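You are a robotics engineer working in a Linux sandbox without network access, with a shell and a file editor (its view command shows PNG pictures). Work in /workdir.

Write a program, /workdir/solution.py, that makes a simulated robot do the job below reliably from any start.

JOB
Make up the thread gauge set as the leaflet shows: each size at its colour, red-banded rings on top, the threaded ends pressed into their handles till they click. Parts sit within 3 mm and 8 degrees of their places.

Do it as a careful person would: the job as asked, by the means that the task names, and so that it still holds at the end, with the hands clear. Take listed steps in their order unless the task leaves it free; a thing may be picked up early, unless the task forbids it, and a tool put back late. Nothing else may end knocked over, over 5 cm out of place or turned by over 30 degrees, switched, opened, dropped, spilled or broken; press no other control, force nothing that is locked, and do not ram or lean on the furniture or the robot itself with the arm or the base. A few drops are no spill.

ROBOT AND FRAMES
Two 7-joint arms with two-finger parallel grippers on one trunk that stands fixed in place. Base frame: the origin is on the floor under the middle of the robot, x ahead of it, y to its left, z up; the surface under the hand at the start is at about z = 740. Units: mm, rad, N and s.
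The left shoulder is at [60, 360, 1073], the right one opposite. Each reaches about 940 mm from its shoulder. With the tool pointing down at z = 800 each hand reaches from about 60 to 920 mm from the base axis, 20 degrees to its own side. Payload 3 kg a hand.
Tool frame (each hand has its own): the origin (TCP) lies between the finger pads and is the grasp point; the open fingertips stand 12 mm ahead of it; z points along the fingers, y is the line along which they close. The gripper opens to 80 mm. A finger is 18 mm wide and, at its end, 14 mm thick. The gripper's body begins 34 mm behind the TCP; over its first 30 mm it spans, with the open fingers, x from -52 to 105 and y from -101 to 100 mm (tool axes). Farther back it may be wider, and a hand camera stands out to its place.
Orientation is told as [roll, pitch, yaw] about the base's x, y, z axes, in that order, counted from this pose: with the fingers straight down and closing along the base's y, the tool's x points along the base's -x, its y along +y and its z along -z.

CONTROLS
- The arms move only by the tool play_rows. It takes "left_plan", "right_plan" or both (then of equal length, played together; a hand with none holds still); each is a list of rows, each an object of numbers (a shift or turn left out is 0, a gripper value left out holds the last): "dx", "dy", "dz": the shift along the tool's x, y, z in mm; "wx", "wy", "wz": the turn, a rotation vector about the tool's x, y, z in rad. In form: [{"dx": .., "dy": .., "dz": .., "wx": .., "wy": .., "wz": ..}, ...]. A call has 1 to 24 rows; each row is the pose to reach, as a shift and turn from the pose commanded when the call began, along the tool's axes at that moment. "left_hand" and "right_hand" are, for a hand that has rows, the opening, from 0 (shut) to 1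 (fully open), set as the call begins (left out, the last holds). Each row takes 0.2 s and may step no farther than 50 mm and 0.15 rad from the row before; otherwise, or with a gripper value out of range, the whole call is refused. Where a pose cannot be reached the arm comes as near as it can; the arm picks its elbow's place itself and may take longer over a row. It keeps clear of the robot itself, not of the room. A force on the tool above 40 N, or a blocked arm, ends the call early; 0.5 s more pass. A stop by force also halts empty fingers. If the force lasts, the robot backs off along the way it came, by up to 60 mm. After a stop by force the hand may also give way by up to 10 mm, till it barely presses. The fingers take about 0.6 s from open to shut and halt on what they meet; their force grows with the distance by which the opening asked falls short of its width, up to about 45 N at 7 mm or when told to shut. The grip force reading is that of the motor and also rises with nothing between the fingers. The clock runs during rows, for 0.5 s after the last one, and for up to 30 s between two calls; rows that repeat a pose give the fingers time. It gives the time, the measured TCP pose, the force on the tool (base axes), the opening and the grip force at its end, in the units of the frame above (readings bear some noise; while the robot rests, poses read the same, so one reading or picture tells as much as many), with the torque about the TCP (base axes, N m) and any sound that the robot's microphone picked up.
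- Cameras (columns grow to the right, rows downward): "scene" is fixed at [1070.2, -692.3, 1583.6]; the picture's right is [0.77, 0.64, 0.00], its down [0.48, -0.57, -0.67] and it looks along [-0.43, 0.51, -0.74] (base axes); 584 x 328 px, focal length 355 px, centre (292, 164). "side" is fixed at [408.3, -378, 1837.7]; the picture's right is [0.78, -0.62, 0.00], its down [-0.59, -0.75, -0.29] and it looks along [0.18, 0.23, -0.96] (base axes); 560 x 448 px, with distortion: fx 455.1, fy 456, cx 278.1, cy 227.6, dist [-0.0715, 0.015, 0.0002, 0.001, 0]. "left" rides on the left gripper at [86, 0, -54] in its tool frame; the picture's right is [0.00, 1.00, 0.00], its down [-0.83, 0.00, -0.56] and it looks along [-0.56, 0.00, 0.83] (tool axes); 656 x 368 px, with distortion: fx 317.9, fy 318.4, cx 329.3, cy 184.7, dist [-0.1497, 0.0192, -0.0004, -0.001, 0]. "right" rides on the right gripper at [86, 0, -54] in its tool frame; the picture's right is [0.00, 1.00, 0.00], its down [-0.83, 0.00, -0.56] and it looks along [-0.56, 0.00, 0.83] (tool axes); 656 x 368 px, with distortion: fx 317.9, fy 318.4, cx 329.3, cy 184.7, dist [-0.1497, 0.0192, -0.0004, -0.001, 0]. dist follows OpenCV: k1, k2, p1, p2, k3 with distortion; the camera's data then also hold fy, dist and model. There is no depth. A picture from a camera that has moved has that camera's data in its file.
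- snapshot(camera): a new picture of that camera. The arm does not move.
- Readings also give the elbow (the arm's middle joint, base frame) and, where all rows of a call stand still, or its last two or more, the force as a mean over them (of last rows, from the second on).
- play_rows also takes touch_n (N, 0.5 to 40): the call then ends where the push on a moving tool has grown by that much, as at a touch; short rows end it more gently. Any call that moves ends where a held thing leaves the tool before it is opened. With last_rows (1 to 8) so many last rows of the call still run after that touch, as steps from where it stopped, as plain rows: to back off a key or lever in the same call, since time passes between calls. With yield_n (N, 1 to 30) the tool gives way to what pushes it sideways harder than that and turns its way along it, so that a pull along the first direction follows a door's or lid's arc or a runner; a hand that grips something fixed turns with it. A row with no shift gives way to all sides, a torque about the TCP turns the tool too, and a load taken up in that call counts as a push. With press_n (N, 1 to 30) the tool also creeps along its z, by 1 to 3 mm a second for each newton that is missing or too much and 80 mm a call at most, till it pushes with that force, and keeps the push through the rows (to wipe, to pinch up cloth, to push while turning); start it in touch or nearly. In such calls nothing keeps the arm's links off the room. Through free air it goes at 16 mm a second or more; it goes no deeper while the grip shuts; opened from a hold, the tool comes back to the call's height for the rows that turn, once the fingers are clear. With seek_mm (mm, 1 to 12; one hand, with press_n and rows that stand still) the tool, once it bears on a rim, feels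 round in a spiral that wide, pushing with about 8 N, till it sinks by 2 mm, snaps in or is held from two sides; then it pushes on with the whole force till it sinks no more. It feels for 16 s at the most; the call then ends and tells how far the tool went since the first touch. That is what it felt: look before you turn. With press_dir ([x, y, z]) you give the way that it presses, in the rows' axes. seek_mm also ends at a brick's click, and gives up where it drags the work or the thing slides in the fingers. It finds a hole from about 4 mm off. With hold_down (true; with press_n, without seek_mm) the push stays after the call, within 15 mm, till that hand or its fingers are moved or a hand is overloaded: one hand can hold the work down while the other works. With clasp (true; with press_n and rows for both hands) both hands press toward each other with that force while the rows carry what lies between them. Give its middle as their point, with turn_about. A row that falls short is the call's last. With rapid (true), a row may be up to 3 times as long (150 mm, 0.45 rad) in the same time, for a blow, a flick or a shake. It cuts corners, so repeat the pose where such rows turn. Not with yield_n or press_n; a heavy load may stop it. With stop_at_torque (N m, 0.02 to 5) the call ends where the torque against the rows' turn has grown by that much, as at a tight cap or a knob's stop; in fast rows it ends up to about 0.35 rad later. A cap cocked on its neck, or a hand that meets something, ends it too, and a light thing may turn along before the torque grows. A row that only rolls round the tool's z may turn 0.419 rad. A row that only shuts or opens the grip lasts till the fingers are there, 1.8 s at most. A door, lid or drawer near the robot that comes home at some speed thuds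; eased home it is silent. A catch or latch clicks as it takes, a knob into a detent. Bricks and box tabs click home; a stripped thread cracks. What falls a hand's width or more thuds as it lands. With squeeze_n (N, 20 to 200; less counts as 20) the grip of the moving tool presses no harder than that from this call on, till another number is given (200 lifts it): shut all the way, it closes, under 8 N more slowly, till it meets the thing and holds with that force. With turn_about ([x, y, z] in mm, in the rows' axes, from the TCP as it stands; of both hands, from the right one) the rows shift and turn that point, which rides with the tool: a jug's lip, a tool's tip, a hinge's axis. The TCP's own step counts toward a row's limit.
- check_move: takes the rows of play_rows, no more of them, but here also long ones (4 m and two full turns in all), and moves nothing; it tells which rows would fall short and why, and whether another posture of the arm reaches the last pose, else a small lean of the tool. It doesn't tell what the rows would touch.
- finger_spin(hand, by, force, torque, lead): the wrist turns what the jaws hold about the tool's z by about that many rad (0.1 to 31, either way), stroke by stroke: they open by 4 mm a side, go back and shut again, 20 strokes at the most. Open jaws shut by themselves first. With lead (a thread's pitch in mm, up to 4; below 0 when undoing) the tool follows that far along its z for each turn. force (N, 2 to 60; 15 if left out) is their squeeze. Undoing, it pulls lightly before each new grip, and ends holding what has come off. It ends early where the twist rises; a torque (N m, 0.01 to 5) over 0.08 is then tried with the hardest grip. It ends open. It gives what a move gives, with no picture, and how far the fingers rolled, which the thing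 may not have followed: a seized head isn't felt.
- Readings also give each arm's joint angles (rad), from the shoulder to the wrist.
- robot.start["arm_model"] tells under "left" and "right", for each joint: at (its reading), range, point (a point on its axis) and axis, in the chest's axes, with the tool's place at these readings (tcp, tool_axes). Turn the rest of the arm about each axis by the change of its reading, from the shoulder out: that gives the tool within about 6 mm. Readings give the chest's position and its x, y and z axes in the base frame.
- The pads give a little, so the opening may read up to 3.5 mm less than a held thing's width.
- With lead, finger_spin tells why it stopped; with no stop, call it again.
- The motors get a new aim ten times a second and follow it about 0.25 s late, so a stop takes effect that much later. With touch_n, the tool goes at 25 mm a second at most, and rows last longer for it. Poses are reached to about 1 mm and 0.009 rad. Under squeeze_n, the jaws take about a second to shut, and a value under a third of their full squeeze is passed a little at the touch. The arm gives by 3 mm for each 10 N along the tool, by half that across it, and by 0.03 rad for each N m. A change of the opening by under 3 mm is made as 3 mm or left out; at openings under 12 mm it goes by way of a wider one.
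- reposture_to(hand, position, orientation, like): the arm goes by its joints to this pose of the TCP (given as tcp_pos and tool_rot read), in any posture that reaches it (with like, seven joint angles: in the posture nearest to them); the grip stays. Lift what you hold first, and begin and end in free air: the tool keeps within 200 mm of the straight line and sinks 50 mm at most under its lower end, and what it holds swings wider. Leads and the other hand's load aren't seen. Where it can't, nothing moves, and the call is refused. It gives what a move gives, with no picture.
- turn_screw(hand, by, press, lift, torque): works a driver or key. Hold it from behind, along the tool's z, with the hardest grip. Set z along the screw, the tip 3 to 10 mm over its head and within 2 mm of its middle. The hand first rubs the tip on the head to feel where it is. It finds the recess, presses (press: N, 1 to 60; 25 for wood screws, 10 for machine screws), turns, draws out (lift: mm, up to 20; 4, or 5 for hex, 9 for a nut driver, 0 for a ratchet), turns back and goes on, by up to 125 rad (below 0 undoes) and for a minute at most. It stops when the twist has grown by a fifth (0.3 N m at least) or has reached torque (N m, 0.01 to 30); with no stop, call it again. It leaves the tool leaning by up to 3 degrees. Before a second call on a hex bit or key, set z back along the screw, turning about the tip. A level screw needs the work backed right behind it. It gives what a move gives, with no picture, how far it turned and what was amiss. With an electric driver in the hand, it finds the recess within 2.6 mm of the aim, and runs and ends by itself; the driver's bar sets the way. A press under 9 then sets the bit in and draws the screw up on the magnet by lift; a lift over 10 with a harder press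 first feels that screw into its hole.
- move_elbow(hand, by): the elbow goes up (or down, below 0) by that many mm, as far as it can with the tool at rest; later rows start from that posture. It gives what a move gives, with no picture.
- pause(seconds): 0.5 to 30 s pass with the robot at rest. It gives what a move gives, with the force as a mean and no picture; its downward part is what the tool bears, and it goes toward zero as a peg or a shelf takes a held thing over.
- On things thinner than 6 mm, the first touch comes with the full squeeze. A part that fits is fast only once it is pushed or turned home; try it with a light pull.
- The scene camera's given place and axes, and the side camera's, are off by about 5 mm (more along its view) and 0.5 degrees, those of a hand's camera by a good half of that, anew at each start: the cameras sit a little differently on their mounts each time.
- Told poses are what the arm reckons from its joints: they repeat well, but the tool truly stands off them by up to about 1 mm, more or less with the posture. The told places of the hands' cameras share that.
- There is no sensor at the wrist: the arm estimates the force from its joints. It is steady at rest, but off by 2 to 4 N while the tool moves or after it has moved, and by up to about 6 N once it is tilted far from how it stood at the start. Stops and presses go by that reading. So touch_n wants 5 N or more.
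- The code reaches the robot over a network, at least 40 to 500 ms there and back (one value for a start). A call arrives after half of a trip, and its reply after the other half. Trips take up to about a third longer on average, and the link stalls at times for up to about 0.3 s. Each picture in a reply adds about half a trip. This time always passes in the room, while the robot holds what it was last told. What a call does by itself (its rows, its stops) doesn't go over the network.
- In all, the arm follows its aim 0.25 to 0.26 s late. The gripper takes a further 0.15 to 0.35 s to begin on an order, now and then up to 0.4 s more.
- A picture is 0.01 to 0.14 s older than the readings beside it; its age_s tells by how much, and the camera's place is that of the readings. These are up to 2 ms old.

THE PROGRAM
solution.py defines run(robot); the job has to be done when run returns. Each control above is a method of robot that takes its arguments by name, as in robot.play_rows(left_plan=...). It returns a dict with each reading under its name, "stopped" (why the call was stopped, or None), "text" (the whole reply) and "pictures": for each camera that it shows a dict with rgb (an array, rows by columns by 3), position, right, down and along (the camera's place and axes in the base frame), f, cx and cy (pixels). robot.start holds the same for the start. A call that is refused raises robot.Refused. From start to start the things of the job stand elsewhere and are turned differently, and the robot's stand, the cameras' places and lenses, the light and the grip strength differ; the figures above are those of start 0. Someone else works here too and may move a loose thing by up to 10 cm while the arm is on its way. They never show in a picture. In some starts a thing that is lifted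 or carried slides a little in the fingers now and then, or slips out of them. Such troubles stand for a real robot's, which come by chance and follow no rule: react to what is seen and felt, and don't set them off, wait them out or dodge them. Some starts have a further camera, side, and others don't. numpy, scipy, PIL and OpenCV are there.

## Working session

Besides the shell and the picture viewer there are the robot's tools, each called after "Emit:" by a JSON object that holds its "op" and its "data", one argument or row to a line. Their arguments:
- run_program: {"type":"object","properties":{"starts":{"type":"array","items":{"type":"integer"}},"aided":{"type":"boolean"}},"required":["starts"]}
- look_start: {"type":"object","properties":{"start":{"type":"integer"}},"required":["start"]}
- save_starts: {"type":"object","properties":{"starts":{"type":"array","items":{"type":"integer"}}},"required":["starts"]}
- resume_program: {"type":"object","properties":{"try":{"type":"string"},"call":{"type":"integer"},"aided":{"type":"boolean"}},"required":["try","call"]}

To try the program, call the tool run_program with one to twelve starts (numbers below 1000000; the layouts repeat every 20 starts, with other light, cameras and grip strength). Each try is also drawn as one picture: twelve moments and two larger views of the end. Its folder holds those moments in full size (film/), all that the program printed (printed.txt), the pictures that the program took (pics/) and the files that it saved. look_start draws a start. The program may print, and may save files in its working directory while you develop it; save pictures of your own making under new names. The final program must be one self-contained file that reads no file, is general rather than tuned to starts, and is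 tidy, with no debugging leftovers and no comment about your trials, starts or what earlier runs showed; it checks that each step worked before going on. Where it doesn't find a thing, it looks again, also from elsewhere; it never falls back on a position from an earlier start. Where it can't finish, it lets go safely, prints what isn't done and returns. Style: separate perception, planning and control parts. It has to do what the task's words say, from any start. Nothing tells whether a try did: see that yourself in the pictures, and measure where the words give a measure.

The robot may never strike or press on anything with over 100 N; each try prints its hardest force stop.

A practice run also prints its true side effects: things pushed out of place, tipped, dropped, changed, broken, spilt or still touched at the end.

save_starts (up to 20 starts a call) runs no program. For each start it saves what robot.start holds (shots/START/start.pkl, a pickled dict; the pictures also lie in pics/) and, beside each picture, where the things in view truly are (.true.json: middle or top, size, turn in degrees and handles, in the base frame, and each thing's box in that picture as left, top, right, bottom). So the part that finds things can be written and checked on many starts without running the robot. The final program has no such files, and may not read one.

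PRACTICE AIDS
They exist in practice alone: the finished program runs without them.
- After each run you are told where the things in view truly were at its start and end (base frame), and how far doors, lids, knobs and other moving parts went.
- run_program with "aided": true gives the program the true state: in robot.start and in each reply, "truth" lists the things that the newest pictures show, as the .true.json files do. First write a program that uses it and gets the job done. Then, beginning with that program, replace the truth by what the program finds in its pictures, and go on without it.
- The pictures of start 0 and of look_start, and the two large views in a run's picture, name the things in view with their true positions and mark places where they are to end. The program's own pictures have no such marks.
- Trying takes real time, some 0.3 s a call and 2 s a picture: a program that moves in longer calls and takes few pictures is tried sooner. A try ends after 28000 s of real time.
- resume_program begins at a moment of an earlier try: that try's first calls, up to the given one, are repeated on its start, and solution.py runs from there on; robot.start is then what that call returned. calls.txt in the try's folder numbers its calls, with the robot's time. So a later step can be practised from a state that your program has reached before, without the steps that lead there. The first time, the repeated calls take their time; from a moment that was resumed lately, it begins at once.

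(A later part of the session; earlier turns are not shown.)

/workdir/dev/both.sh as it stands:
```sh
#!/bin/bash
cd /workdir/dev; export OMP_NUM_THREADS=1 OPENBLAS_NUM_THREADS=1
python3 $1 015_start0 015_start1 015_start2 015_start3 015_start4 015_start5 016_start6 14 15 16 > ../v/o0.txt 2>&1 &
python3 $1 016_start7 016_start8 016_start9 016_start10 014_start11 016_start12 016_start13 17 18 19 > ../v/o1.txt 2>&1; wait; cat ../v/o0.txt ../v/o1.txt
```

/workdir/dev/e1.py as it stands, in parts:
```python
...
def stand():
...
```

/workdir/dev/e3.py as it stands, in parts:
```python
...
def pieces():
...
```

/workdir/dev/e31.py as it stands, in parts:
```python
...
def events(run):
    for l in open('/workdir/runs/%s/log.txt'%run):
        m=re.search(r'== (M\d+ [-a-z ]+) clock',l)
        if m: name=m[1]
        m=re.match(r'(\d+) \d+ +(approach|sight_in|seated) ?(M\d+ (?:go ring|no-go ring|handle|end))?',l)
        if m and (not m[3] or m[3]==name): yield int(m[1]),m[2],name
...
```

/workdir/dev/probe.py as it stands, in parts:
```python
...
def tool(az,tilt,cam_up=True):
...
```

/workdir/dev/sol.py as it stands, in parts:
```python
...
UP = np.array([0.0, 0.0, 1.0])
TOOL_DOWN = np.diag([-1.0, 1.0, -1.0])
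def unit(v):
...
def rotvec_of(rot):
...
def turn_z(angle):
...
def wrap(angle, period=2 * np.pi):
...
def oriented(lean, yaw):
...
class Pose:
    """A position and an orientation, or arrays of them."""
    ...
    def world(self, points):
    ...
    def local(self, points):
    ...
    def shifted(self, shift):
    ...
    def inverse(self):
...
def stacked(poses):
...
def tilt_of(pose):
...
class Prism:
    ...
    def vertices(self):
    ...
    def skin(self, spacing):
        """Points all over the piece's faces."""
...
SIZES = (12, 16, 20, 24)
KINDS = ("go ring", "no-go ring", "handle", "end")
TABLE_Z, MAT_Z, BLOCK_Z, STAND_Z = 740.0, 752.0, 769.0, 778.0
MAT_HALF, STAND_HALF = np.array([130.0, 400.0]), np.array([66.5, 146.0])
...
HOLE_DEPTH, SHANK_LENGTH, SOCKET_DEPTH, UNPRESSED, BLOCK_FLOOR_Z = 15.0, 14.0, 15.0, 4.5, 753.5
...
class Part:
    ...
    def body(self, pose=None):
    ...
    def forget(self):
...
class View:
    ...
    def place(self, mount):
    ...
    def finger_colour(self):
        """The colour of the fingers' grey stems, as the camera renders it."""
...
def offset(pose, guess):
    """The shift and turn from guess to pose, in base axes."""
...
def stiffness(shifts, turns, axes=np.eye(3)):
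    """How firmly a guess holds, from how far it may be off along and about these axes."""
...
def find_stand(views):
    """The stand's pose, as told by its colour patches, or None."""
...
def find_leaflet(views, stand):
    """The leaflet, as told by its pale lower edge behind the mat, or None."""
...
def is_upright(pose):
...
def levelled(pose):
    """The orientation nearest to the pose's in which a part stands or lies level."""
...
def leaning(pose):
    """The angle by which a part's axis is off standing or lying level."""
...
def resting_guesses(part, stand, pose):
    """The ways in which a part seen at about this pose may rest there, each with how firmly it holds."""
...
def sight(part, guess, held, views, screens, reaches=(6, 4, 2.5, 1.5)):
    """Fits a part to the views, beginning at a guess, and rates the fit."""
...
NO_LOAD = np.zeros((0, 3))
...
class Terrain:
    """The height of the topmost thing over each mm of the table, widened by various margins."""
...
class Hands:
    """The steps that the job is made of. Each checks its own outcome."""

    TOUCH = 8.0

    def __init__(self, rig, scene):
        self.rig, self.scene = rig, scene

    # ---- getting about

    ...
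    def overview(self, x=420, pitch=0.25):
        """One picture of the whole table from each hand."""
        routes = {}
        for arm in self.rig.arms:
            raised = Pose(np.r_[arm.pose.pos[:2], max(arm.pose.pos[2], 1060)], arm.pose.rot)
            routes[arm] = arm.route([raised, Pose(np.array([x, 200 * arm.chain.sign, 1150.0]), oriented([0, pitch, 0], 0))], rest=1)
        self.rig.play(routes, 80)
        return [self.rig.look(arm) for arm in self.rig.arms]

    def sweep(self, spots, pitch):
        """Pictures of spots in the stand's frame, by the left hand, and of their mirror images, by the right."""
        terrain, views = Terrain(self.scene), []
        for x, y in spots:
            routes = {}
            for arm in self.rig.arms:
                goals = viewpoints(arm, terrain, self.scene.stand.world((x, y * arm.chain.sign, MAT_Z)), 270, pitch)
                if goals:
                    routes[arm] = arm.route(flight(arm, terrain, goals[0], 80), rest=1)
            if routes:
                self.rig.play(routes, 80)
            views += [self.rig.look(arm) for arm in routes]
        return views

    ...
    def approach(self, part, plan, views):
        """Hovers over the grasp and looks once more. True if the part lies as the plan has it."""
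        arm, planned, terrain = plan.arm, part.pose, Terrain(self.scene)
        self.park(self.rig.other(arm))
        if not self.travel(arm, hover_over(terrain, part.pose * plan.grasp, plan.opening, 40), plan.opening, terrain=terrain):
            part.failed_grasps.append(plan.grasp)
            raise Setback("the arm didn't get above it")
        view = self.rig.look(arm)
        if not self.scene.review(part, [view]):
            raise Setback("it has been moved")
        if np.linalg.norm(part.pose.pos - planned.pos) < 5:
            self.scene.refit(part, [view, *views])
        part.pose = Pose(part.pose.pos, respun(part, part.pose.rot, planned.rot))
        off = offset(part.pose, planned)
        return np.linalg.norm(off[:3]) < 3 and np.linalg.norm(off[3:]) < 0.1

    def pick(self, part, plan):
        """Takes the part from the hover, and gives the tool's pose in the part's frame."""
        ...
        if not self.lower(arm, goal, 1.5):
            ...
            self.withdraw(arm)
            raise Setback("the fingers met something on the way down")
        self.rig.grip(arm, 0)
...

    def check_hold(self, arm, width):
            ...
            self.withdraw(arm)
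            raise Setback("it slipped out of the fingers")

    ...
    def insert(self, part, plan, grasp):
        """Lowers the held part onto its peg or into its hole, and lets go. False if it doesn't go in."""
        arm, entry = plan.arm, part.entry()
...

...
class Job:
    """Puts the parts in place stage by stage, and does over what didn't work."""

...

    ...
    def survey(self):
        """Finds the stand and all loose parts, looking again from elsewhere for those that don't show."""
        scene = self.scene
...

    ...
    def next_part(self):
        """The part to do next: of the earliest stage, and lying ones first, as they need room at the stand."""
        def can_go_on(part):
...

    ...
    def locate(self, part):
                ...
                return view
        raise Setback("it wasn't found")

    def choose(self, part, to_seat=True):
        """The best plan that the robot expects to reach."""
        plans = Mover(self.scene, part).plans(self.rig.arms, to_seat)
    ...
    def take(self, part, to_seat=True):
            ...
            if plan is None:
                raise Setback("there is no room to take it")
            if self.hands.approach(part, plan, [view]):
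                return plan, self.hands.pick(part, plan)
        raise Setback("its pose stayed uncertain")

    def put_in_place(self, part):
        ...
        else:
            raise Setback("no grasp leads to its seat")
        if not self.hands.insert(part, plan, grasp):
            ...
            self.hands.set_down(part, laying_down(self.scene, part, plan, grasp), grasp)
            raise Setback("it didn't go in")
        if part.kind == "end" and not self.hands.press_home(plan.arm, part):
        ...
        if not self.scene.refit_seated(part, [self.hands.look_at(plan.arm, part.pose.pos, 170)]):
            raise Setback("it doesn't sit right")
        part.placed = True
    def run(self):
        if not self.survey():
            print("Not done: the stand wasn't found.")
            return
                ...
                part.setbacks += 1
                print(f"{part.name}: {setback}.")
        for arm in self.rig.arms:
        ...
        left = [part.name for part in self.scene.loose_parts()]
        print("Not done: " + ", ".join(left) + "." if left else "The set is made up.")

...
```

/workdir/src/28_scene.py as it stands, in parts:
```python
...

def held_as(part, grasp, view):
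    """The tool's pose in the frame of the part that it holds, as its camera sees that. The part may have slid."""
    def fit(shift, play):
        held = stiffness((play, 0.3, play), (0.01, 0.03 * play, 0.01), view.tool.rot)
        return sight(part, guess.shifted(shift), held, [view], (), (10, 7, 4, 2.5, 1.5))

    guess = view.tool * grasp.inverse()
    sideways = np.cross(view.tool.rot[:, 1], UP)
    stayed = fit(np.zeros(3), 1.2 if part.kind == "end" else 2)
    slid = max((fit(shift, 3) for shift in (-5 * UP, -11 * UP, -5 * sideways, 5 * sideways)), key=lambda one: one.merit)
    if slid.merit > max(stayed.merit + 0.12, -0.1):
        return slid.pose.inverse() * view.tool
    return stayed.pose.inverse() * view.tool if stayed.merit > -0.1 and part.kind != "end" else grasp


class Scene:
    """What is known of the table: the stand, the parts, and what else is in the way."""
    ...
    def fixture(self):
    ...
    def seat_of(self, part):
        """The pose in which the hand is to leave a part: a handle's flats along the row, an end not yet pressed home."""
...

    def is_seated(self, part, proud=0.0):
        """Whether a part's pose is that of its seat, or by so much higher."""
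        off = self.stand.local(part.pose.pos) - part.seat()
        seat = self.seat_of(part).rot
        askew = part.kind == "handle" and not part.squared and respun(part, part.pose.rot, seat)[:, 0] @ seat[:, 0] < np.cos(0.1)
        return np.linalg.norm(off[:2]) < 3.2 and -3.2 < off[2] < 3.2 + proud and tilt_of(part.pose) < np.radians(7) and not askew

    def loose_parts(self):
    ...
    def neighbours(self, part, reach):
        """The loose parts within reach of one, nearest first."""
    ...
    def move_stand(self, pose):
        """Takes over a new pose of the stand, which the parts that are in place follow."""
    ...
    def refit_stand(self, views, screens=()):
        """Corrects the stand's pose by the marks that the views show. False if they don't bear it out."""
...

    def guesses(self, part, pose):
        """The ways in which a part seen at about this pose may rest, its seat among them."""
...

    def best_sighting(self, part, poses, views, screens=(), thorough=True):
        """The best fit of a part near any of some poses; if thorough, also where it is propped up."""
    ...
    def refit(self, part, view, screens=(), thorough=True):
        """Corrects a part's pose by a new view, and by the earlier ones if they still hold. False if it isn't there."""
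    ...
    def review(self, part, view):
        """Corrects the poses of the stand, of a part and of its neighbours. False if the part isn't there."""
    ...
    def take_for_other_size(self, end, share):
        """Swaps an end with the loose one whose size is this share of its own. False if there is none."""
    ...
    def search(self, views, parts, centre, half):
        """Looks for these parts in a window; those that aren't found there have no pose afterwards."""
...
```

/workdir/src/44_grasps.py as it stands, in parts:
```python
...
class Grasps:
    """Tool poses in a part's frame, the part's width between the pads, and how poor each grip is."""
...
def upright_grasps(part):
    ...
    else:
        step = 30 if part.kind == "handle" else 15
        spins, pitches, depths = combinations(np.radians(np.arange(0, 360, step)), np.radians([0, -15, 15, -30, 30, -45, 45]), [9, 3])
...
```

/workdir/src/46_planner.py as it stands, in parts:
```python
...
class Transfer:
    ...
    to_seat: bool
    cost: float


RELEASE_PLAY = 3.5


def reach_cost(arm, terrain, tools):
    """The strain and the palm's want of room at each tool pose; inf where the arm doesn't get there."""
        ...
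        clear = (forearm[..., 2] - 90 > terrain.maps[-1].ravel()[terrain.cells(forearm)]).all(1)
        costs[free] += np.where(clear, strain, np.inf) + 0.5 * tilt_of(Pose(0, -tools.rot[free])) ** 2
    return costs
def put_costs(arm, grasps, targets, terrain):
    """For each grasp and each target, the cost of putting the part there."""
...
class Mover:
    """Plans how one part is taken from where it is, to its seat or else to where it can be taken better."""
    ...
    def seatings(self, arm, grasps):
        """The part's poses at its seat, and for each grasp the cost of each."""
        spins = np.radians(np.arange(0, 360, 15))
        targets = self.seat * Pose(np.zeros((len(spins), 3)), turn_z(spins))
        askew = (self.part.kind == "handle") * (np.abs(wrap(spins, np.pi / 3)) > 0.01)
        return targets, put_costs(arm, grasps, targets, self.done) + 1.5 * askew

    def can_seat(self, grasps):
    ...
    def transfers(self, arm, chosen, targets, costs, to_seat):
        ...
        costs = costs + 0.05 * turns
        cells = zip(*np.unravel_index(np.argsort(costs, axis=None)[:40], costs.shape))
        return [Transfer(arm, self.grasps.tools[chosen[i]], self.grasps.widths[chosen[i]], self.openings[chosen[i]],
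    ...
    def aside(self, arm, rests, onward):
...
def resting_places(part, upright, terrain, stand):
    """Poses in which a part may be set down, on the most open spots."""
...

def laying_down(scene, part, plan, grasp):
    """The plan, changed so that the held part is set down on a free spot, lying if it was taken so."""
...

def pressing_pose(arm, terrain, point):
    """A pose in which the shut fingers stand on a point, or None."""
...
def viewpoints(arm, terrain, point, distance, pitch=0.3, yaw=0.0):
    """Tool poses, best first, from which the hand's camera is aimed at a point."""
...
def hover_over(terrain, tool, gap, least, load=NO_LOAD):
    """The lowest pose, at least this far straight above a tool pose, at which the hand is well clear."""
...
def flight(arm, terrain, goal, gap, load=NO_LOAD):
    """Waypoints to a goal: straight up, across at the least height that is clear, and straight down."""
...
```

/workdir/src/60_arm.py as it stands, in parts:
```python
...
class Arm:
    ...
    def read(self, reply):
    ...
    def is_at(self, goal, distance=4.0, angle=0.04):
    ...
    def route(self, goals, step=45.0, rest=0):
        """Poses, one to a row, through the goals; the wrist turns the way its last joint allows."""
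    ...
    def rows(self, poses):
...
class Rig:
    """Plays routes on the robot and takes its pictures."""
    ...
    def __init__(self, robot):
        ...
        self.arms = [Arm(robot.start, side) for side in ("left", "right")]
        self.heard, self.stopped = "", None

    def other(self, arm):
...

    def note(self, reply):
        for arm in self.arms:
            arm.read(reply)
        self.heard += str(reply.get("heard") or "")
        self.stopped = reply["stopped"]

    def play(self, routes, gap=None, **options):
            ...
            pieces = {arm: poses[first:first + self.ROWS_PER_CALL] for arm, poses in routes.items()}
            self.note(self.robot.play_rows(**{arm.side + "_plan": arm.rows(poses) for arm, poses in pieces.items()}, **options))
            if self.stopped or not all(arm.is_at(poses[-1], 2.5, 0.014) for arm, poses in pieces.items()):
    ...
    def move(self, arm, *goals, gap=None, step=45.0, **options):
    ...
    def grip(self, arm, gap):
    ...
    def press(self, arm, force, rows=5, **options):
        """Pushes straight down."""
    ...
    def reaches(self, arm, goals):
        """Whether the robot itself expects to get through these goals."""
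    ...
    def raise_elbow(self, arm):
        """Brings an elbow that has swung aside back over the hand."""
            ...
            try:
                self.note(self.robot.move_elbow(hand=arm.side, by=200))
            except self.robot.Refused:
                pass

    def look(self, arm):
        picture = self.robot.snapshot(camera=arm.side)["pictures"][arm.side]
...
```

View /workdir/v/a.png

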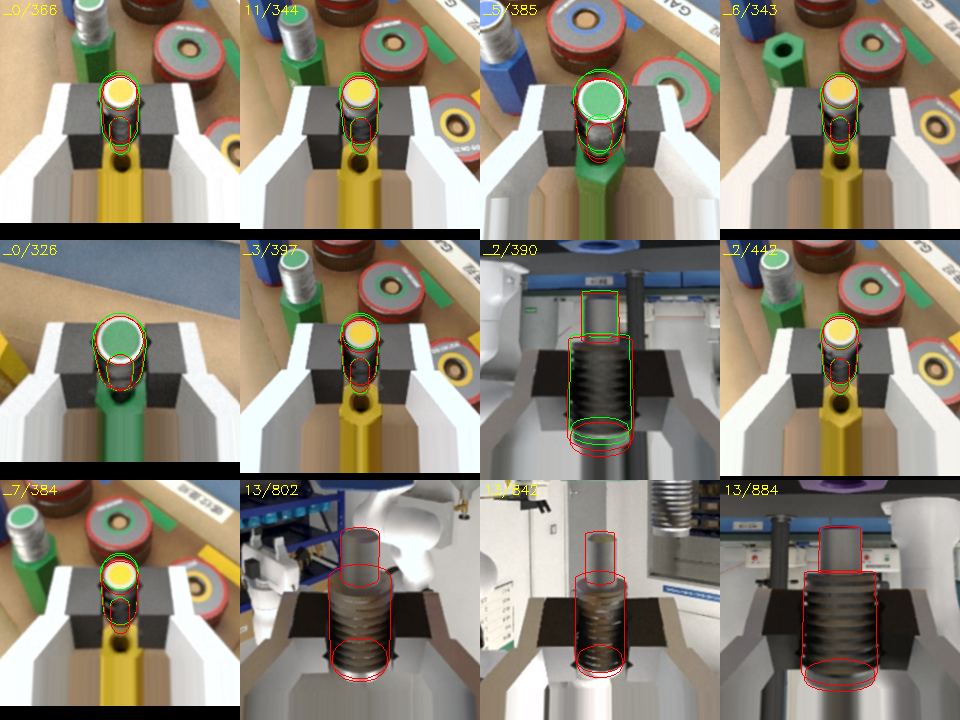

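```bash
cd /workdir && python3 - <<'P'
s=open('src/28_scene.py').read()
a=s.index('def held_as'); b=s.index('class Scene')
s=s[:a]+'''def held_as(part, grasp, view):
    """The tool's pose in the frame of the upright part that it holds, which may have slid, as its camera sees that.

    An end's distance from the camera shows too poorly for more than a slide along its axis to be told.
    """
    guess, closing = view.tool * grasp.inverse(), view.tool.rot[:, 1]
    sideways, play = np.cross(closing, UP), 0.3 if part.kind == "end" else 2.5
    held = stiffness((play, 0.3, 2.5), (0.01, 0.025 * play, 0.01), np.c_[sideways, closing, UP])
    shifts = [0 * UP, -5 * UP, -11 * UP] + ([] if part.kind == "end" else [-5 * sideways, 5 * sideways])
    fits = [sight(part, guess.shifted(shift), held, [view], (), (10, 7, 4, 2.5, 1.5)) for shift in shifts]
    best = max(fits, key=lambda one: one.merit - 0.012 * np.linalg.norm(one.pose.pos - guess.pos))
    return best.pose.inverse() * view.tool if best.merit > -0.1 else grasp


'''+s[b:]
s=s.replace('''    def is_seated(self, part, proud=0.0):
        """Whether a part's pose is that of its seat, or by so much higher."""
''','''    def is_seated(self, part):
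        """Whether a part's pose is that of its seat; an end need not be pressed home."""
''').replace('''        return np.linalg.norm(off[:2]) < 3.2 and -3.2 < off[2] < 3.2 + proud and tilt_of(part.pose) < np.radians(7) and not askew''','''        proud = 3.2 + UNPRESSED * (part.kind == "end")
        return np.linalg.norm(off[:2]) < 3.2 and -3.2 < off[2] < proud and tilt_of(part.pose) < np.radians(7) and not askew''')
a=s.index('    def guesses('); b=s.index('    def best_sighting')
s=s[:a]+'''    def is_over_seat(self, part, pose):
        return is_upright(pose) and np.linalg.norm((self.stand.local(pose.pos) - part.seat())[:2]) < 10

    def guesses(self, part, pose):
        """The ways in which a part seen at about this pose may rest, each with how firmly it holds."""
        if not self.is_over_seat(part, pose):
            return resting_guesses(part, self.stand, pose)
        seat, held = self.stand.world(part.seat()), stiffness((1.2, 1.2, 1.5), (0.03, 0.03, 0.2))
        return [(Pose(seat + lift * UP, levelled(pose)), held) for lift in (0, UNPRESSED)[:1 + (part.kind == "end")]]

    def oddness(self, part, pose):
        """A penalty for a pose that leans, that reaches into the mat, or that what is under the seat may feign."""
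        corners = np.abs(self.stand.local(pose.world(np.concatenate([piece.vertices() for piece in part.pieces]))))
        sunk = np.minimum((MAT_HALF - corners[:, :2]).min(1), MAT_Z - corners[:, 2]).max()
        feigned = (0.04 if part.kind == "handle" else 0.22) * self.is_over_seat(part, pose)
        return (0.015 if part.is_ring else 0.04) * (leaning(pose) > 0.06) + 0.04 * max(sunk - 2.5, 0) + feigned

'''+s[b:]
open('src/28_scene.py','w').write(s)

s=open('src/44_grasps.py').read()
s=s.replace('step = 30 if part.kind == "handle" else 15','step = 30 if part.kind == "handle" else 15')
open('src/44_grasps.py','w').write(s)

s=open('src/46_planner.py').read()
s=s.replace('''        costs[free] += np.where(clear,''','''        clear &= np.linalg.norm((forearm - arm.chain.shoulder * [1, -1, 1])[..., :2], axis=2).min(1) > 280
        costs[free] += np.where(clear,''')
s=s.replace('''        spins = np.radians(np.arange(0, 360, 15))
        targets = self.seat * Pose(np.zeros((len(spins), 3)), turn_z(spins))
        askew = (self.part.kind == "handle") * (np.abs(wrap(spins, np.pi / 3)) > 0.01)
        return targets, put_costs(arm, grasps, targets, self.done) + 1.5 * askew
''','''        spins = np.radians(np.arange(0, 360, 60 if self.part.kind == "handle" else 15))
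        targets = self.seat * Pose(np.zeros((len(spins), 3)), turn_z(spins))
        return targets, put_costs(arm, grasps, targets, self.done)
''')
a=s.index('def laying_down'); b=s.index('def pressing_pose')
s=s[:a]+'''def places_to_lay(scene, part, plan):
    """Poses, best first, in which a held part can be set down on a free spot, lying if it was taken so."""
    terrain = Terrain(scene, part)
    rests = resting_places(part, plan.upright, terrain, scene.stand)
    grasps = Grasps(stacked([plan.grasp]), np.array([plan.width]), np.zeros(1))
    away = np.linalg.norm(rests.pos - plan.arm.pose.pos, axis=1) / 200
    return [rests[i] for i in np.argsort(np.minimum(put_costs(plan.arm, grasps, rests, terrain)[0], 99) + away)]


'''+s[b:]
s=s.replace('''    cost: float

''','''    cost: float

    def resembles(self, other):
        turns = (self.grasp.rot @ other.grasp.rot.T, self.target.rot @ other.target.rot.T)
        return self.arm is other.arm and all(np.linalg.norm(rotvec_of(rot)) < 0.3 for rot in turns)

''',1)
s=s.replace("np.argsort(costs, axis=None)[:40]","np.argsort(costs, axis=None)[:120]")
open('src/46_planner.py','w').write(s)

s=open('src/60_arm.py').read()
s=s.replace('''        self.heard, self.stopped = "", None
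''','''        self.stopped, self.clicked, self.slipped = None, False, False
''')
s=s.replace('''    def note(self, reply):
        for arm in self.arms:
            arm.read(reply)
        self.heard += str(reply.get("heard") or "")
        self.stopped = reply["stopped"]
''','''    def command(self, control, **arguments):
        """Calls one of the robot's controls and notes the readings, and whether it heard a click or lost its load."""
        try:
            reply = control(**arguments)
        except self.robot.Refused:
            self.stopped = "refused"
            return
        for arm in self.arms:
            arm.read(reply)
        self.stopped = reply["stopped"]
        self.clicked |= any(sound in str(reply.get("heard")) for sound in ("snap", "click"))
        self.slipped |= "left the tool" in str(self.stopped)
''')
s=s.replace('''self.note(self.robot.play_rows(**{arm.side + "_plan": arm.rows(poses) for arm, poses in pieces.items()}, **options))''','''self.command(self.robot.play_rows, **{arm.side + "_plan": arm.rows(poses) for arm, poses in pieces.items()}, **options)''')
s=s.replace('''            try:
                self.note(self.robot.move_elbow(hand=arm.side, by=200))
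            except self.robot.Refused:
                pass
''','''            self.command(self.robot.move_elbow, hand=arm.side, by=200)
''')
open('src/60_arm.py','w').write(s)
P
cat > src/70_hands.py <<'P'
# ======================================================================================
# Control: looking, picking, putting and pressing
# ======================================================================================

class Setback(Exception):
    """A step didn't work out."""


@dataclass
class Hold:
    """A part between the fingers: the plan for it, the tool's pose in the part's frame, and the width felt."""

    part: Part
    plan: Transfer
    grasp: Pose
    width: float


class Hands:
    """The steps that the job is made of. Each checks its own outcome."""

    TOUCH = 8.0

    def __init__(self, rig, scene):
        self.rig, self.scene, self.hold = rig, scene, None

    # ---- getting about

    def travel(self, arm, goal, gap=None, load=NO_LOAD, terrain=None):
        terrain = terrain or Terrain(self.scene)
        for _ in range(3):
            waypoints = flight(arm, terrain, goal, max(arm.gap, gap or 0), load)
            if gap is not None and not arm.is_at(waypoints[0]):
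                self.rig.move(arm, waypoints[0])
            if self.rig.move(arm, *waypoints, gap=gap):
                return True
            if self.rig.stopped:
                break
            self.rig.raise_elbow(arm)
        return False

    def park(self, arm):
        spot = Pose(np.array([380, 470 * arm.chain.sign, 1060.0]), TOOL_DOWN)
        if not arm.is_at(spot, 20, 0.3):
            self.travel(arm, spot, 80)
            self.rig.raise_elbow(arm)

    def look_at(self, point, distance=190, yaw=0.0):
        """A picture of a point from the hand on its side."""
        arm, terrain = self.rig.arms[int(self.scene.stand.local(point)[1] < 0)], Terrain(self.scene)
        self.park(self.rig.other(arm))
        for goal in viewpoints(arm, terrain, point, distance, yaw=yaw)[:3]:
            if self.travel(arm, goal, 80, terrain=terrain):
                break
        self.rig.raise_elbow(arm)
        return self.rig.look(arm)

    def overview(self, x, pitch):
        """One picture of the whole table from each hand."""
        routes = {}
        for arm in self.rig.arms:
            raised = Pose(np.r_[arm.pose.pos[:2], max(arm.pose.pos[2], 1060)], arm.pose.rot)
            routes[arm] = arm.route([raised, Pose(np.array([x, 200 * arm.chain.sign, 1150.0]), oriented([0, pitch, 0], 0))], rest=1)
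        self.rig.play(routes, 80)
        return [self.rig.look(arm) for arm in self.rig.arms]

    def sweep(self, spots, pitch):
        """Pictures of spots in the stand's frame, by the left hand, and of their mirror images, by the right."""
        terrain, views = Terrain(self.scene), []
        for x, y in spots:
            routes = {}
            for arm in self.rig.arms:
                goals = viewpoints(arm, terrain, self.scene.stand.world((x, y * arm.chain.sign, MAT_Z)), 270, pitch)
                if goals:
                    routes[arm] = arm.route(flight(arm, terrain, goals[0], 80), rest=1)
            if routes:
                self.rig.play(routes, 80)
            views += [self.rig.look(arm) for arm in routes]
        return views

    def lower(self, arm, goal, step=10):
        """Goes down to a pose, slowly at the last and feeling for contact, and tells how far above it the tool stays."""
        for force in (self.TOUCH, self.TOUCH + 3):
            stages = [goal.shifted(lift * UP) for lift in (4.5, 3, 1.5) if lift < arm.pose.pos[2] - goal.pos[2]]
            self.rig.play({arm: arm.route([*stages, goal], step)}, touch_n=force)
            if arm.pose.pos[2] - goal.pos[2] < 1.2 or self.rig.slipped:
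                break
        return arm.pose.pos[2] - goal.pos[2]

    def withdraw(self, arm):
        self.rig.move(arm, hover_over(Terrain(self.scene), arm.pose, arm.gap, 35), step=25)

    # ---- picking

    def approach(self, part, plan):
        """Hovers over the grasp and looks once more. False if the part doesn't show there."""
        arm, terrain = plan.arm, Terrain(self.scene)
        self.park(self.rig.other(arm))
        if not self.travel(arm, hover_over(terrain, part.pose * plan.grasp, plan.opening, 40), plan.opening, terrain=terrain):
            part.failed_grasps.append(plan.grasp)
            raise Setback("the arm didn't get above it")
        return self.scene.review(part, self.rig.look(arm))

    def pick(self, part, plan):
        """Takes the part from the hover and lifts it."""
        arm, goal = plan.arm, part.pose * plan.grasp
        self.rig.slipped = self.rig.clicked = False
        self.rig.move(arm, Pose(np.r_[goal.pos[:2], arm.pose.pos[2] - 8], goal.rot))
        short = self.lower(arm, goal)
        if short > 3.5:
            part.failed_grasps.append(plan.grasp)
            self.withdraw(arm)
            raise Setback("the fingers met something on the way down")
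        self.rig.grip(arm, 0)
        self.check_width(part, plan)
        strayed = plan.grasp.local(part.pose.local(arm.pose.pos)) * [1, 0, 1] * (short < 1.2)
        self.hold = Hold(part, plan, Pose(plan.grasp.world(strayed), plan.grasp.rot), arm.gap)
        part.squared, part.clicked = plan.width == part.width, False
        self.rig.move(arm, arm.pose.shifted(24 * UP), step=8)
        part.forget()
        self.check_hold()

    def check_width(self, part, plan):
        """Lets go again unless the fingers have shut on something as wide as the part."""
        arm = plan.arm
        felt = arm.gap + 1.3 * (part.kind == "end")
        if -2.5 < felt - plan.width < 1.3:
            return
        self.rig.grip(arm, plan.opening)
        self.withdraw(arm)
        across_end = part.kind == "end" and plan.width <= part.width
        if not (across_end and self.scene.take_for_other_size(part, felt / plan.width)):
            part.failed_grasps.append(plan.grasp)
        raise Setback(f"the fingers shut on {felt:.0f} mm instead of {plan.width:.0f} mm")

    def check_hold(self):
        hold, arm = self.hold, self.hold.plan.arm
        if self.rig.slipped or arm.gap < 0.8 * hold.width - 1:
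            hold.part.last_seen, self.hold = np.r_[arm.pose.pos[:2], MAT_Z], None
            self.rig.move(arm, arm.pose.shifted(70 * UP), step=25)
            raise Setback("it slipped out of the fingers")

    # ---- putting

    def carry(self, target, least):
        """Brings the held part above a target."""
        hold, terrain = self.hold, Terrain(self.scene)
        load = hold.grasp.local(np.concatenate([piece.skin(5) for piece in hold.part.pieces if piece.high - piece.low > 1]))
        load = np.r_[load, load + 8 * unit(-UP @ (target * hold.grasp).rot)]
        arrived = self.travel(hold.plan.arm, hover_over(terrain, target * hold.grasp, hold.width, least, load), load=load, terrain=terrain)
        self.check_hold()
        return arrived

    def release(self):
        hold, arm, self.hold = self.hold, self.hold.plan.arm, None
        hold.part.put(arm.pose * hold.grasp.inverse())
        self.rig.grip(arm, hold.width + 2 * RELEASE_PLAY + 1)
        self.withdraw(arm)

    def set_down(self, targets):
        """Lays the held part on the first of some free spots that the arm gets to, or else right below the hand."""
        arm = self.hold.plan.arm
        target = next((target for target in targets if self.carry(target, 20)), None)
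        goal = target * self.hold.grasp if target else Pose(np.r_[arm.pose.pos[:2], TABLE_Z], arm.pose.rot)
        if self.lower(arm, goal) > 2.5:
            self.rig.press(arm, 7)
        self.release()

    def lay_down(self, first=()):
        """Sets the held part aside, if there is one."""
        if self.hold:
            self.set_down([*first, *places_to_lay(self.scene, self.hold.part, self.hold.plan)[:3]])

    def sight_in(self):
        """Sees from the hover how the part is held and where its seat is, and gives the tool's pose for seating it."""
        hold, scene = self.hold, self.scene
        part, arm = hold.part, hold.plan.arm
        view, spin = self.rig.look(arm), scene.seat_of(part).rot.T @ hold.plan.target.rot
        hold.grasp = held_as(part, hold.grasp, view)
        carried = [part.body(arm.pose * hold.grasp.inverse())]
        scene.refit_stand([view], carried)
        if part.kind == "end":
            scene.refit(scene.part("handle", part.index), view, carried, thorough=False)
        seat = scene.seat_of(part)
        return Pose(seat.pos, seat.rot @ spin) * hold.grasp

    def insert(self):
        """Lowers the held part onto its peg or into its hole, and lets go."""
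        part, plan = self.hold.part, self.hold.plan
        arm, entry = plan.arm, part.entry()

        def is_in(share):
            self.check_hold()
            return arm.pose.pos[2] - goal.pos[2] < share * entry or (part.kind == "end" and self.rig.clicked)

        for _ in range(2):
            if not self.carry(plan.target, entry + 15):
                break
            goal = self.sight_in()
            above = goal.shifted((entry + 5) * UP)
            self.rig.move(arm, above)
            if not arm.is_at(above, 0.4, 0.006):
                self.rig.move(arm, above)
            self.rig.move(arm, goal, step=4, touch_n=self.TOUCH)
            if not is_in(0.12):
                self.rig.press(arm, 9)
            if not is_in(0.6):
                self.rig.press(arm, 10, seek_mm=6)
            if is_in(0.6):
                return self.release()
            self.rig.move(arm, arm.pose.shifted(15 * UP), step=8)
        part.failed_grasps.append(plan.grasp)
        raise Setback("it didn't go in")

    def press_home(self, end):
        """Presses an end that stands in its handle with the shut fingers, till it clicks."""
        top = self.scene.seat_of(end).pos + (end.length / 2 - UNPRESSED) * UP
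        terrain, side = Terrain(self.scene, end), int(self.scene.stand.local(top)[1] < 0)
        for arm in self.rig.arms[side], self.rig.arms[1 - side]:
            home = pressing_pose(arm, terrain, top)
            self.park(self.rig.other(arm))
            if home and self.travel(arm, home.shifted(22 * UP), 0):
                break
        else:
            raise Setback("no hand got above it")
        self.rig.move(arm, home, step=4, touch_n=self.TOUCH)
        for force in (20, 28, 30):
            self.rig.press(arm, force, 8)
            if self.rig.clicked or arm.pose.pos[2] < home.pos[2] - 4:
                break
        proud = arm.pose.pos[2] - home.pos[2]
        end.clicked |= self.rig.clicked
        self.rig.move(arm, home.shifted(35 * UP), step=12)
        if not -4 < proud < (3 if end.clicked else 1.5):
            raise Setback("it didn't click home")
P
cat > src/80_job.py <<'P'
# ======================================================================================
# The job
# ======================================================================================

class Job:
    """Puts the parts in place stage by stage, and does over what didn't work."""

    MOST_SETBACKS = 10
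    YAWS = (0.0, 0.8, -0.8)
    OVERVIEWS = ((420, 0.25), (520, 0.15), (340, 0.4))
    SWEEPS = (((-140, 190), (-140, 430), (0, 430), (120, 420), (120, 190), (0, 190)),
              ((-200, 180), (-190, 350), (-150, 520), (40, 520), (190, 480), (170, 310), (170, 170), (60, 290), (-60, 290), (-40, 160)))

    def __init__(self, robot):
        self.rig, self.scene = Rig(robot), Scene()
        self.hands = Hands(self.rig, self.scene)
        self.calibrated = False

    # ---- finding things

    def survey(self):
        """Finds the stand and all loose parts, looking again from elsewhere for those that don't show."""
        scene = self.scene
        for x, pitch in self.OVERVIEWS:
            views = self.hands.overview(x, pitch)
            if stand := find_stand(views):
                scene.move_stand(stand)
                break
        if scene.stand is None:
            return
        scene.leaflet = scene.leaflet or find_leaflet(views, scene.stand)
        for spots, pitch in zip(self.SWEEPS, (0.3, 0.5)):
            views += self.hands.sweep(spots, pitch)
            if not self.calibrated:
                self.calibrate(views)
            scene.refit_stand(views[2:])
            scene.survey(views)
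            if all(part.pose for part in scene.parts):
                break

    def calibrate(self, views):
        for arm in self.rig.arms:
            own = [view for view in views if view.arm is arm]
            greys = np.array([view.finger_colour() for view in own])
            arm.balance = np.median(greys[:, 1:2] / greys, 0).astype(np.float32)
            stand, arm.mount = calibrate(self.scene.fixture(), own[1:])
            self.scene.move_stand(stand)
            for view in own:
                view.place(arm.mount)
        self.calibrated = True

    def seek(self, part):
        """Looks for a part around where it last was, from two sides."""
        centre = np.r_[part.last_seen[:2], MAT_Z + 15]
        views = [self.hands.look_at(centre, 260, yaw + 0.25 * (part.setbacks % 3 - 1)) for yaw in self.YAWS[1:]]
        self.scene.refit_stand(views)
        self.scene.search(views, [part], centre, np.array([180, 180]))

    def confirm(self, part, turn=0):
        """Whether a close look shows a part where it is thought to be."""
        if part.pose is None:
            return False
        yaw = self.YAWS[(part.setbacks + turn) % len(self.YAWS)]
        return self.scene.review(part, self.hands.look_at(part.pose.pos, yaw=yaw))

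    def locate(self, part):
        """Makes sure of where a part is. If it has gone, seeks it nearby and then everywhere."""
        if self.confirm(part):
            return
        if part.last_seen is not None:
            self.seek(part)
            if self.confirm(part, 1):
                return
        self.survey()
        if not (self.confirm(part) or self.confirm(part, 2)):
            part.false_places += [part.pose.pos] if part.pose else []
            raise Setback("it wasn't found")

    def sits_well(self, part):
        """Whether a look from one of three sides shows a part in its seat."""
        return any(self.confirm(part, turn) and self.scene.is_seated(part) for turn in range(3))

    # ---- moving a part

    def choose(self, part, to_seat):
        """The best plan that the robot expects to reach."""
        plans = left = Mover(self.scene, part).plans(self.rig.arms, to_seat)
        if not plans:
            raise NoRoom("there is no room to take it")
        for _ in range(15):
            plan = left[0]
            self.hands.park(self.rig.other(plan.arm))
            take, put = part.pose * plan.grasp, plan.target * plan.grasp
            if self.rig.reaches(plan.arm, [take.shifted(60 * UP), take, take.shifted(80 * UP), put.shifted(60 * UP), put]):
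                return plan
            if not (left := [other for other in left if not other.resembles(plan)]):
                break
        return plans[0]

    def take(self, part, to_seat=True):
        """Picks up a part that has just been located, planning anew if a last look shows it elsewhere."""
        doubted = None
        for attempt in range(4):
            plan, planned = self.choose(part, to_seat), part.pose
            if self.hands.approach(part, plan) or (doubted and np.linalg.norm(doubted.pos - planned.pos) < 4):
                off = offset(part.pose, planned)
                if attempt > 1 or (np.linalg.norm(off[:3]) < 3 and np.linalg.norm(off[3:]) < 0.12):
                    return self.hands.pick(part, plan)
            else:
                doubted = planned
                self.locate(part)
        raise Setback("its pose stayed uncertain")

    def bring_to_seat(self, part):
        """Takes a part to its seat, by way of a free spot if no grasp leads there at once."""
        for _ in range(4):
            self.take(part)
            if self.hands.hold.plan.to_seat:
                return self.hands.insert()
            self.hands.lay_down([self.hands.hold.plan.target])
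            self.locate(part)
        raise Setback("no grasp leads to its seat")

    def make_room(self, part):
        """Sets one of a part's neighbours aside."""
        if near := self.scene.neighbours(part, 130):
            other = near[part.setbacks % len(near)]
            self.locate(other)
            self.take(other, to_seat=False)
            self.hands.lay_down([self.hands.hold.plan.target])

    def put_in_place(self, part):
        self.rig.clicked = False
        self.locate(part)
        if not self.scene.is_seated(part):
            try:
                self.bring_to_seat(part)
            except NoRoom:
                self.make_room(part)
                raise
        if part.kind == "end":
            if not self.rig.clicked and not self.sits_well(part):
                raise Setback("it doesn't stand in its handle")
            self.hands.press_home(part)
        if not self.sits_well(part):
            raise Setback("it doesn't sit right")
        part.placed, part.views = True, []

    # ---- the order of the work

    def next_part(self):
        """The part to do next: of the earliest stage, and lying ones first, as they need room at the stand."""
        def can_go_on(part):
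            below = {"no-go ring": "go ring", "end": "handle"}.get(part.kind)
            return part.setbacks < self.MOST_SETBACKS and (below is None or self.scene.part(below, part.index).placed)

        def rank(part):
            on_stand = part.pose is not None and (np.abs(self.scene.stand.local(part.pose.pos)[:2]) < STAND_HALF).all()
            stands, stage = part.pose is None or is_upright(part.pose), KINDS.index(part.kind)
            return stage, not on_stand, part.setbacks // 2, stands, part.index * (-1) ** stage

        return min(filter(can_go_on, self.scene.loose_parts()), key=rank, default=None)

    def recover(self, part):
        """Empties the hand after a setback and takes a fresh look: at the part, or now and then at everything."""
        part.setbacks += 1
        try:
            self.hands.lay_down()
        except Setback as setback:
            print(f"{part.name}: {setback}.")
        if part.setbacks % 3 == 0:
            return self.survey()
        for one in self.scene.loose_parts():
            if one.last_seen is not None and (one is part or one.pose is None and one.setbacks < self.MOST_SETBACKS):
                self.seek(one)

    def inspect(self):
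        """Looks the set over; parts that have left their seats count as loose again."""
        for part in self.scene.parts[len(SIZES):]:
            if part.placed and not self.sits_well(part):
                print(f"{part.name}: it has left its seat.")
                part.placed, part.setbacks = False, part.setbacks + 1

    def work(self):
        while self.next_part():
            while part := self.next_part():
                try:
                    self.put_in_place(part)
                except Setback as setback:
                    print(f"{part.name}: {setback}.")
                    self.recover(part)
            self.inspect()

    def run(self):
        self.survey()
        if self.scene.stand is None:
            print("Not done: the stand wasn't found.")
            return
        try:
            self.work()
        finally:
            self.hands.lay_down()
            for arm in self.rig.arms:
                self.hands.park(arm)
            left = [part.name for part in self.scene.loose_parts()]
            print("Not done: " + ", ".join(left) + "." if left else "The set is made up.")


def run(robot):
    Job(robot).run()
P
python3 - <<'P'
s=open('/workdir/src/70_hands.py').read()
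s=s.replace('''    """A step didn't work out."""

''','''    """A step didn't work out."""


class NoRoom(Setback):
    """No grasp fits between a part and what is around it."""

''')
open('/workdir/src/70_hands.py','w').write(s)
P
./build.sh; timeout 560 dev/both.sh e31.py; python3 dev/e32.py
```

```text
Traceback (most recent call last):
  File "/workdir/dev/e31.py", line 44, in <module>
    f=sc.best_sighting(q,[sc.seat_of(q)],[v]); k=q.pose; q.pose=f.pose; q.squared=True; d['next'][q.kind]=f.merit if sc.is_seated(q,4.5*(q.kind=='end')) else -1; q.pose=k
                                                                                                                     ~~~~~~~~~~~~^^^^^^^^^^^^^^^^^^^^^^^
TypeError: Scene.is_seated() takes 2 positional arguments but 3 were given
Traceback (most recent call last):
  File "/workdir/dev/e31.py", line 44, in <module>
    f=sc.best_sighting(q,[sc.seat_of(q)],[v]); k=q.pose; q.pose=f.pose; q.squared=True; d['next'][q.kind]=f.merit if sc.is_seated(q,4.5*(q.kind=='end')) else -1; q.pose=k
                                                                                                                     ~~~~~~~~~~~~^^^^^^^^^^^^^^^^^^^^^^^
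TypeError: Scene.is_seated() takes 2 positional arguments but 3 were given
== go ring
 approach 60 miss [] alone [0.31 0.35 0.5 ] e0 [0.61 1.24 2.25] e [0.57 1.07 1.54] dt [0.47 1.07 1.43] views [2. 4. 4.]
 in hand 56 e0 [1.25 2.16 5.05] e [1.03 1.7  2.31] e7 [1.02 1.74 2.93] dt [0.58 1.26 1.65] stand [0.65 0.8  0.92] empty [-0.4  -0.39]
   worse []
 seated 56 merit [0.56 0.57 0.59] notok [] spin  absent [-0.4 -0.4]
== no-go ring
 approach 58 miss [] alone [0.37 0.42 0.56] e0 [0.97 1.6  1.87] e [0.75 1.37 1.94] dt [0.34 0.96 1.8 ] views [2. 4. 4.]
 in hand 55 e0 [ 0.98  2.12 10.39] e [0.9  1.36 2.38] e7 [0.9  1.64 2.15] dt [0.3  0.57 0.79] stand [0.3  0.76 0.93] empty [-0.36 -0.34]
   worse []
 seated 55 merit [0.57 0.58 0.59] notok [] spin  absent [-0.05  0.6 ]
== handle
 approach 75 miss [] alone [0.18 0.3  0.49] e0 [0.7  1.25 2.2 ] e [0.64 1.03 2.08] dt [0.41 0.98 1.26] views [2. 4. 4.]
   spin [ 1.3   7.03 19.03] [ 0.97  4.58 15.03] [('12', 265, 'M16', 8), ('13', 654, 'M16', 15), ('13', 691, 'M16', 7)]
 in hand 56 e0 [1.21 2.29 4.34] e [0.88 1.64 2.93] e7 [1.06 3.09 8.57] dt [0.71 1.35 3.05] stand [0.17 0.52 0.94] empty [0.07 0.17]
   worse [('13', 529, array([ 0.4, -0.5, -0.2]), array([ 2.1, -0.5,  1.9]))]
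 seated 54 merit [0.15 0.16 0.35] notok [] spin [0.43 2.   9.42] absent [-0.11 -0.03]
== end
 approach 109 miss [] alone [0.03 0.2  0.36] e0 [0.71 1.46 2.77] e [0.69 1.46 3.2 ] dt [0.   0.   2.04] views [2. 2. 2.]
 in hand 57 e0 [1.4  2.5  5.38] e [1.44 4.17 9.26] e7 [2.02 6.2  8.67] dt [  0.54   2.01 178.81] stand [0.   0.   0.83] empty [-0.27  0.3 ]
   worse [('0', 326, array([ 0. , -0.2,  2.2]), array([ 1.6,  0.3, -4. ])), ('0', 366, array([0.5, 0.6, 1.3]), array([-0.7, -3.8, -8.4])), ('2', 390, array([ 0.5, -0.5, -1.7]), array([ 6., -2., -1.])), ('2', 442, array([-0.5, -0.1,  0.6]), array([-1.7, -2.2, -4.3])), ('6', 343, array([-0.6, -0.3,  1.4]), array([-2.3, -3.3, -4.3]))]
 seated 51 merit [0.49 0.64 0.76] notok [('0', 277, array([-1.5,  0.7,  4.1]), 0), ('1', 375, array([-1.4, -0.2,  3.7]), 0), ('3', 372, array([-0.9,  0.8,  3.9]), 0), ('3', 499, array([-0.8,  0.2,  3.7]), 0), ('4', 340, array([-0.9, -0. ,  3.9]), 0), ('6', 380, array([-1.3,  0.2,  4.4]), 0), ('6', 431, array([-0.7, -0.1,  3.9]), 0), ('8', 1072, array([-1.2, -0.3,  4.2]), 0), ('8', 1189, array([-0.9,  0.4,  4. ]), 0), ('9', 296, array([-1. ,  0.4,  4. ]), 0), ('9', 336, array([-0.5,  0.4,  4.1]), 0), ('11', 303, array([-0.9,  0.2,  3.7]), 0)] spin  absent [-0.19  0.12]
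```

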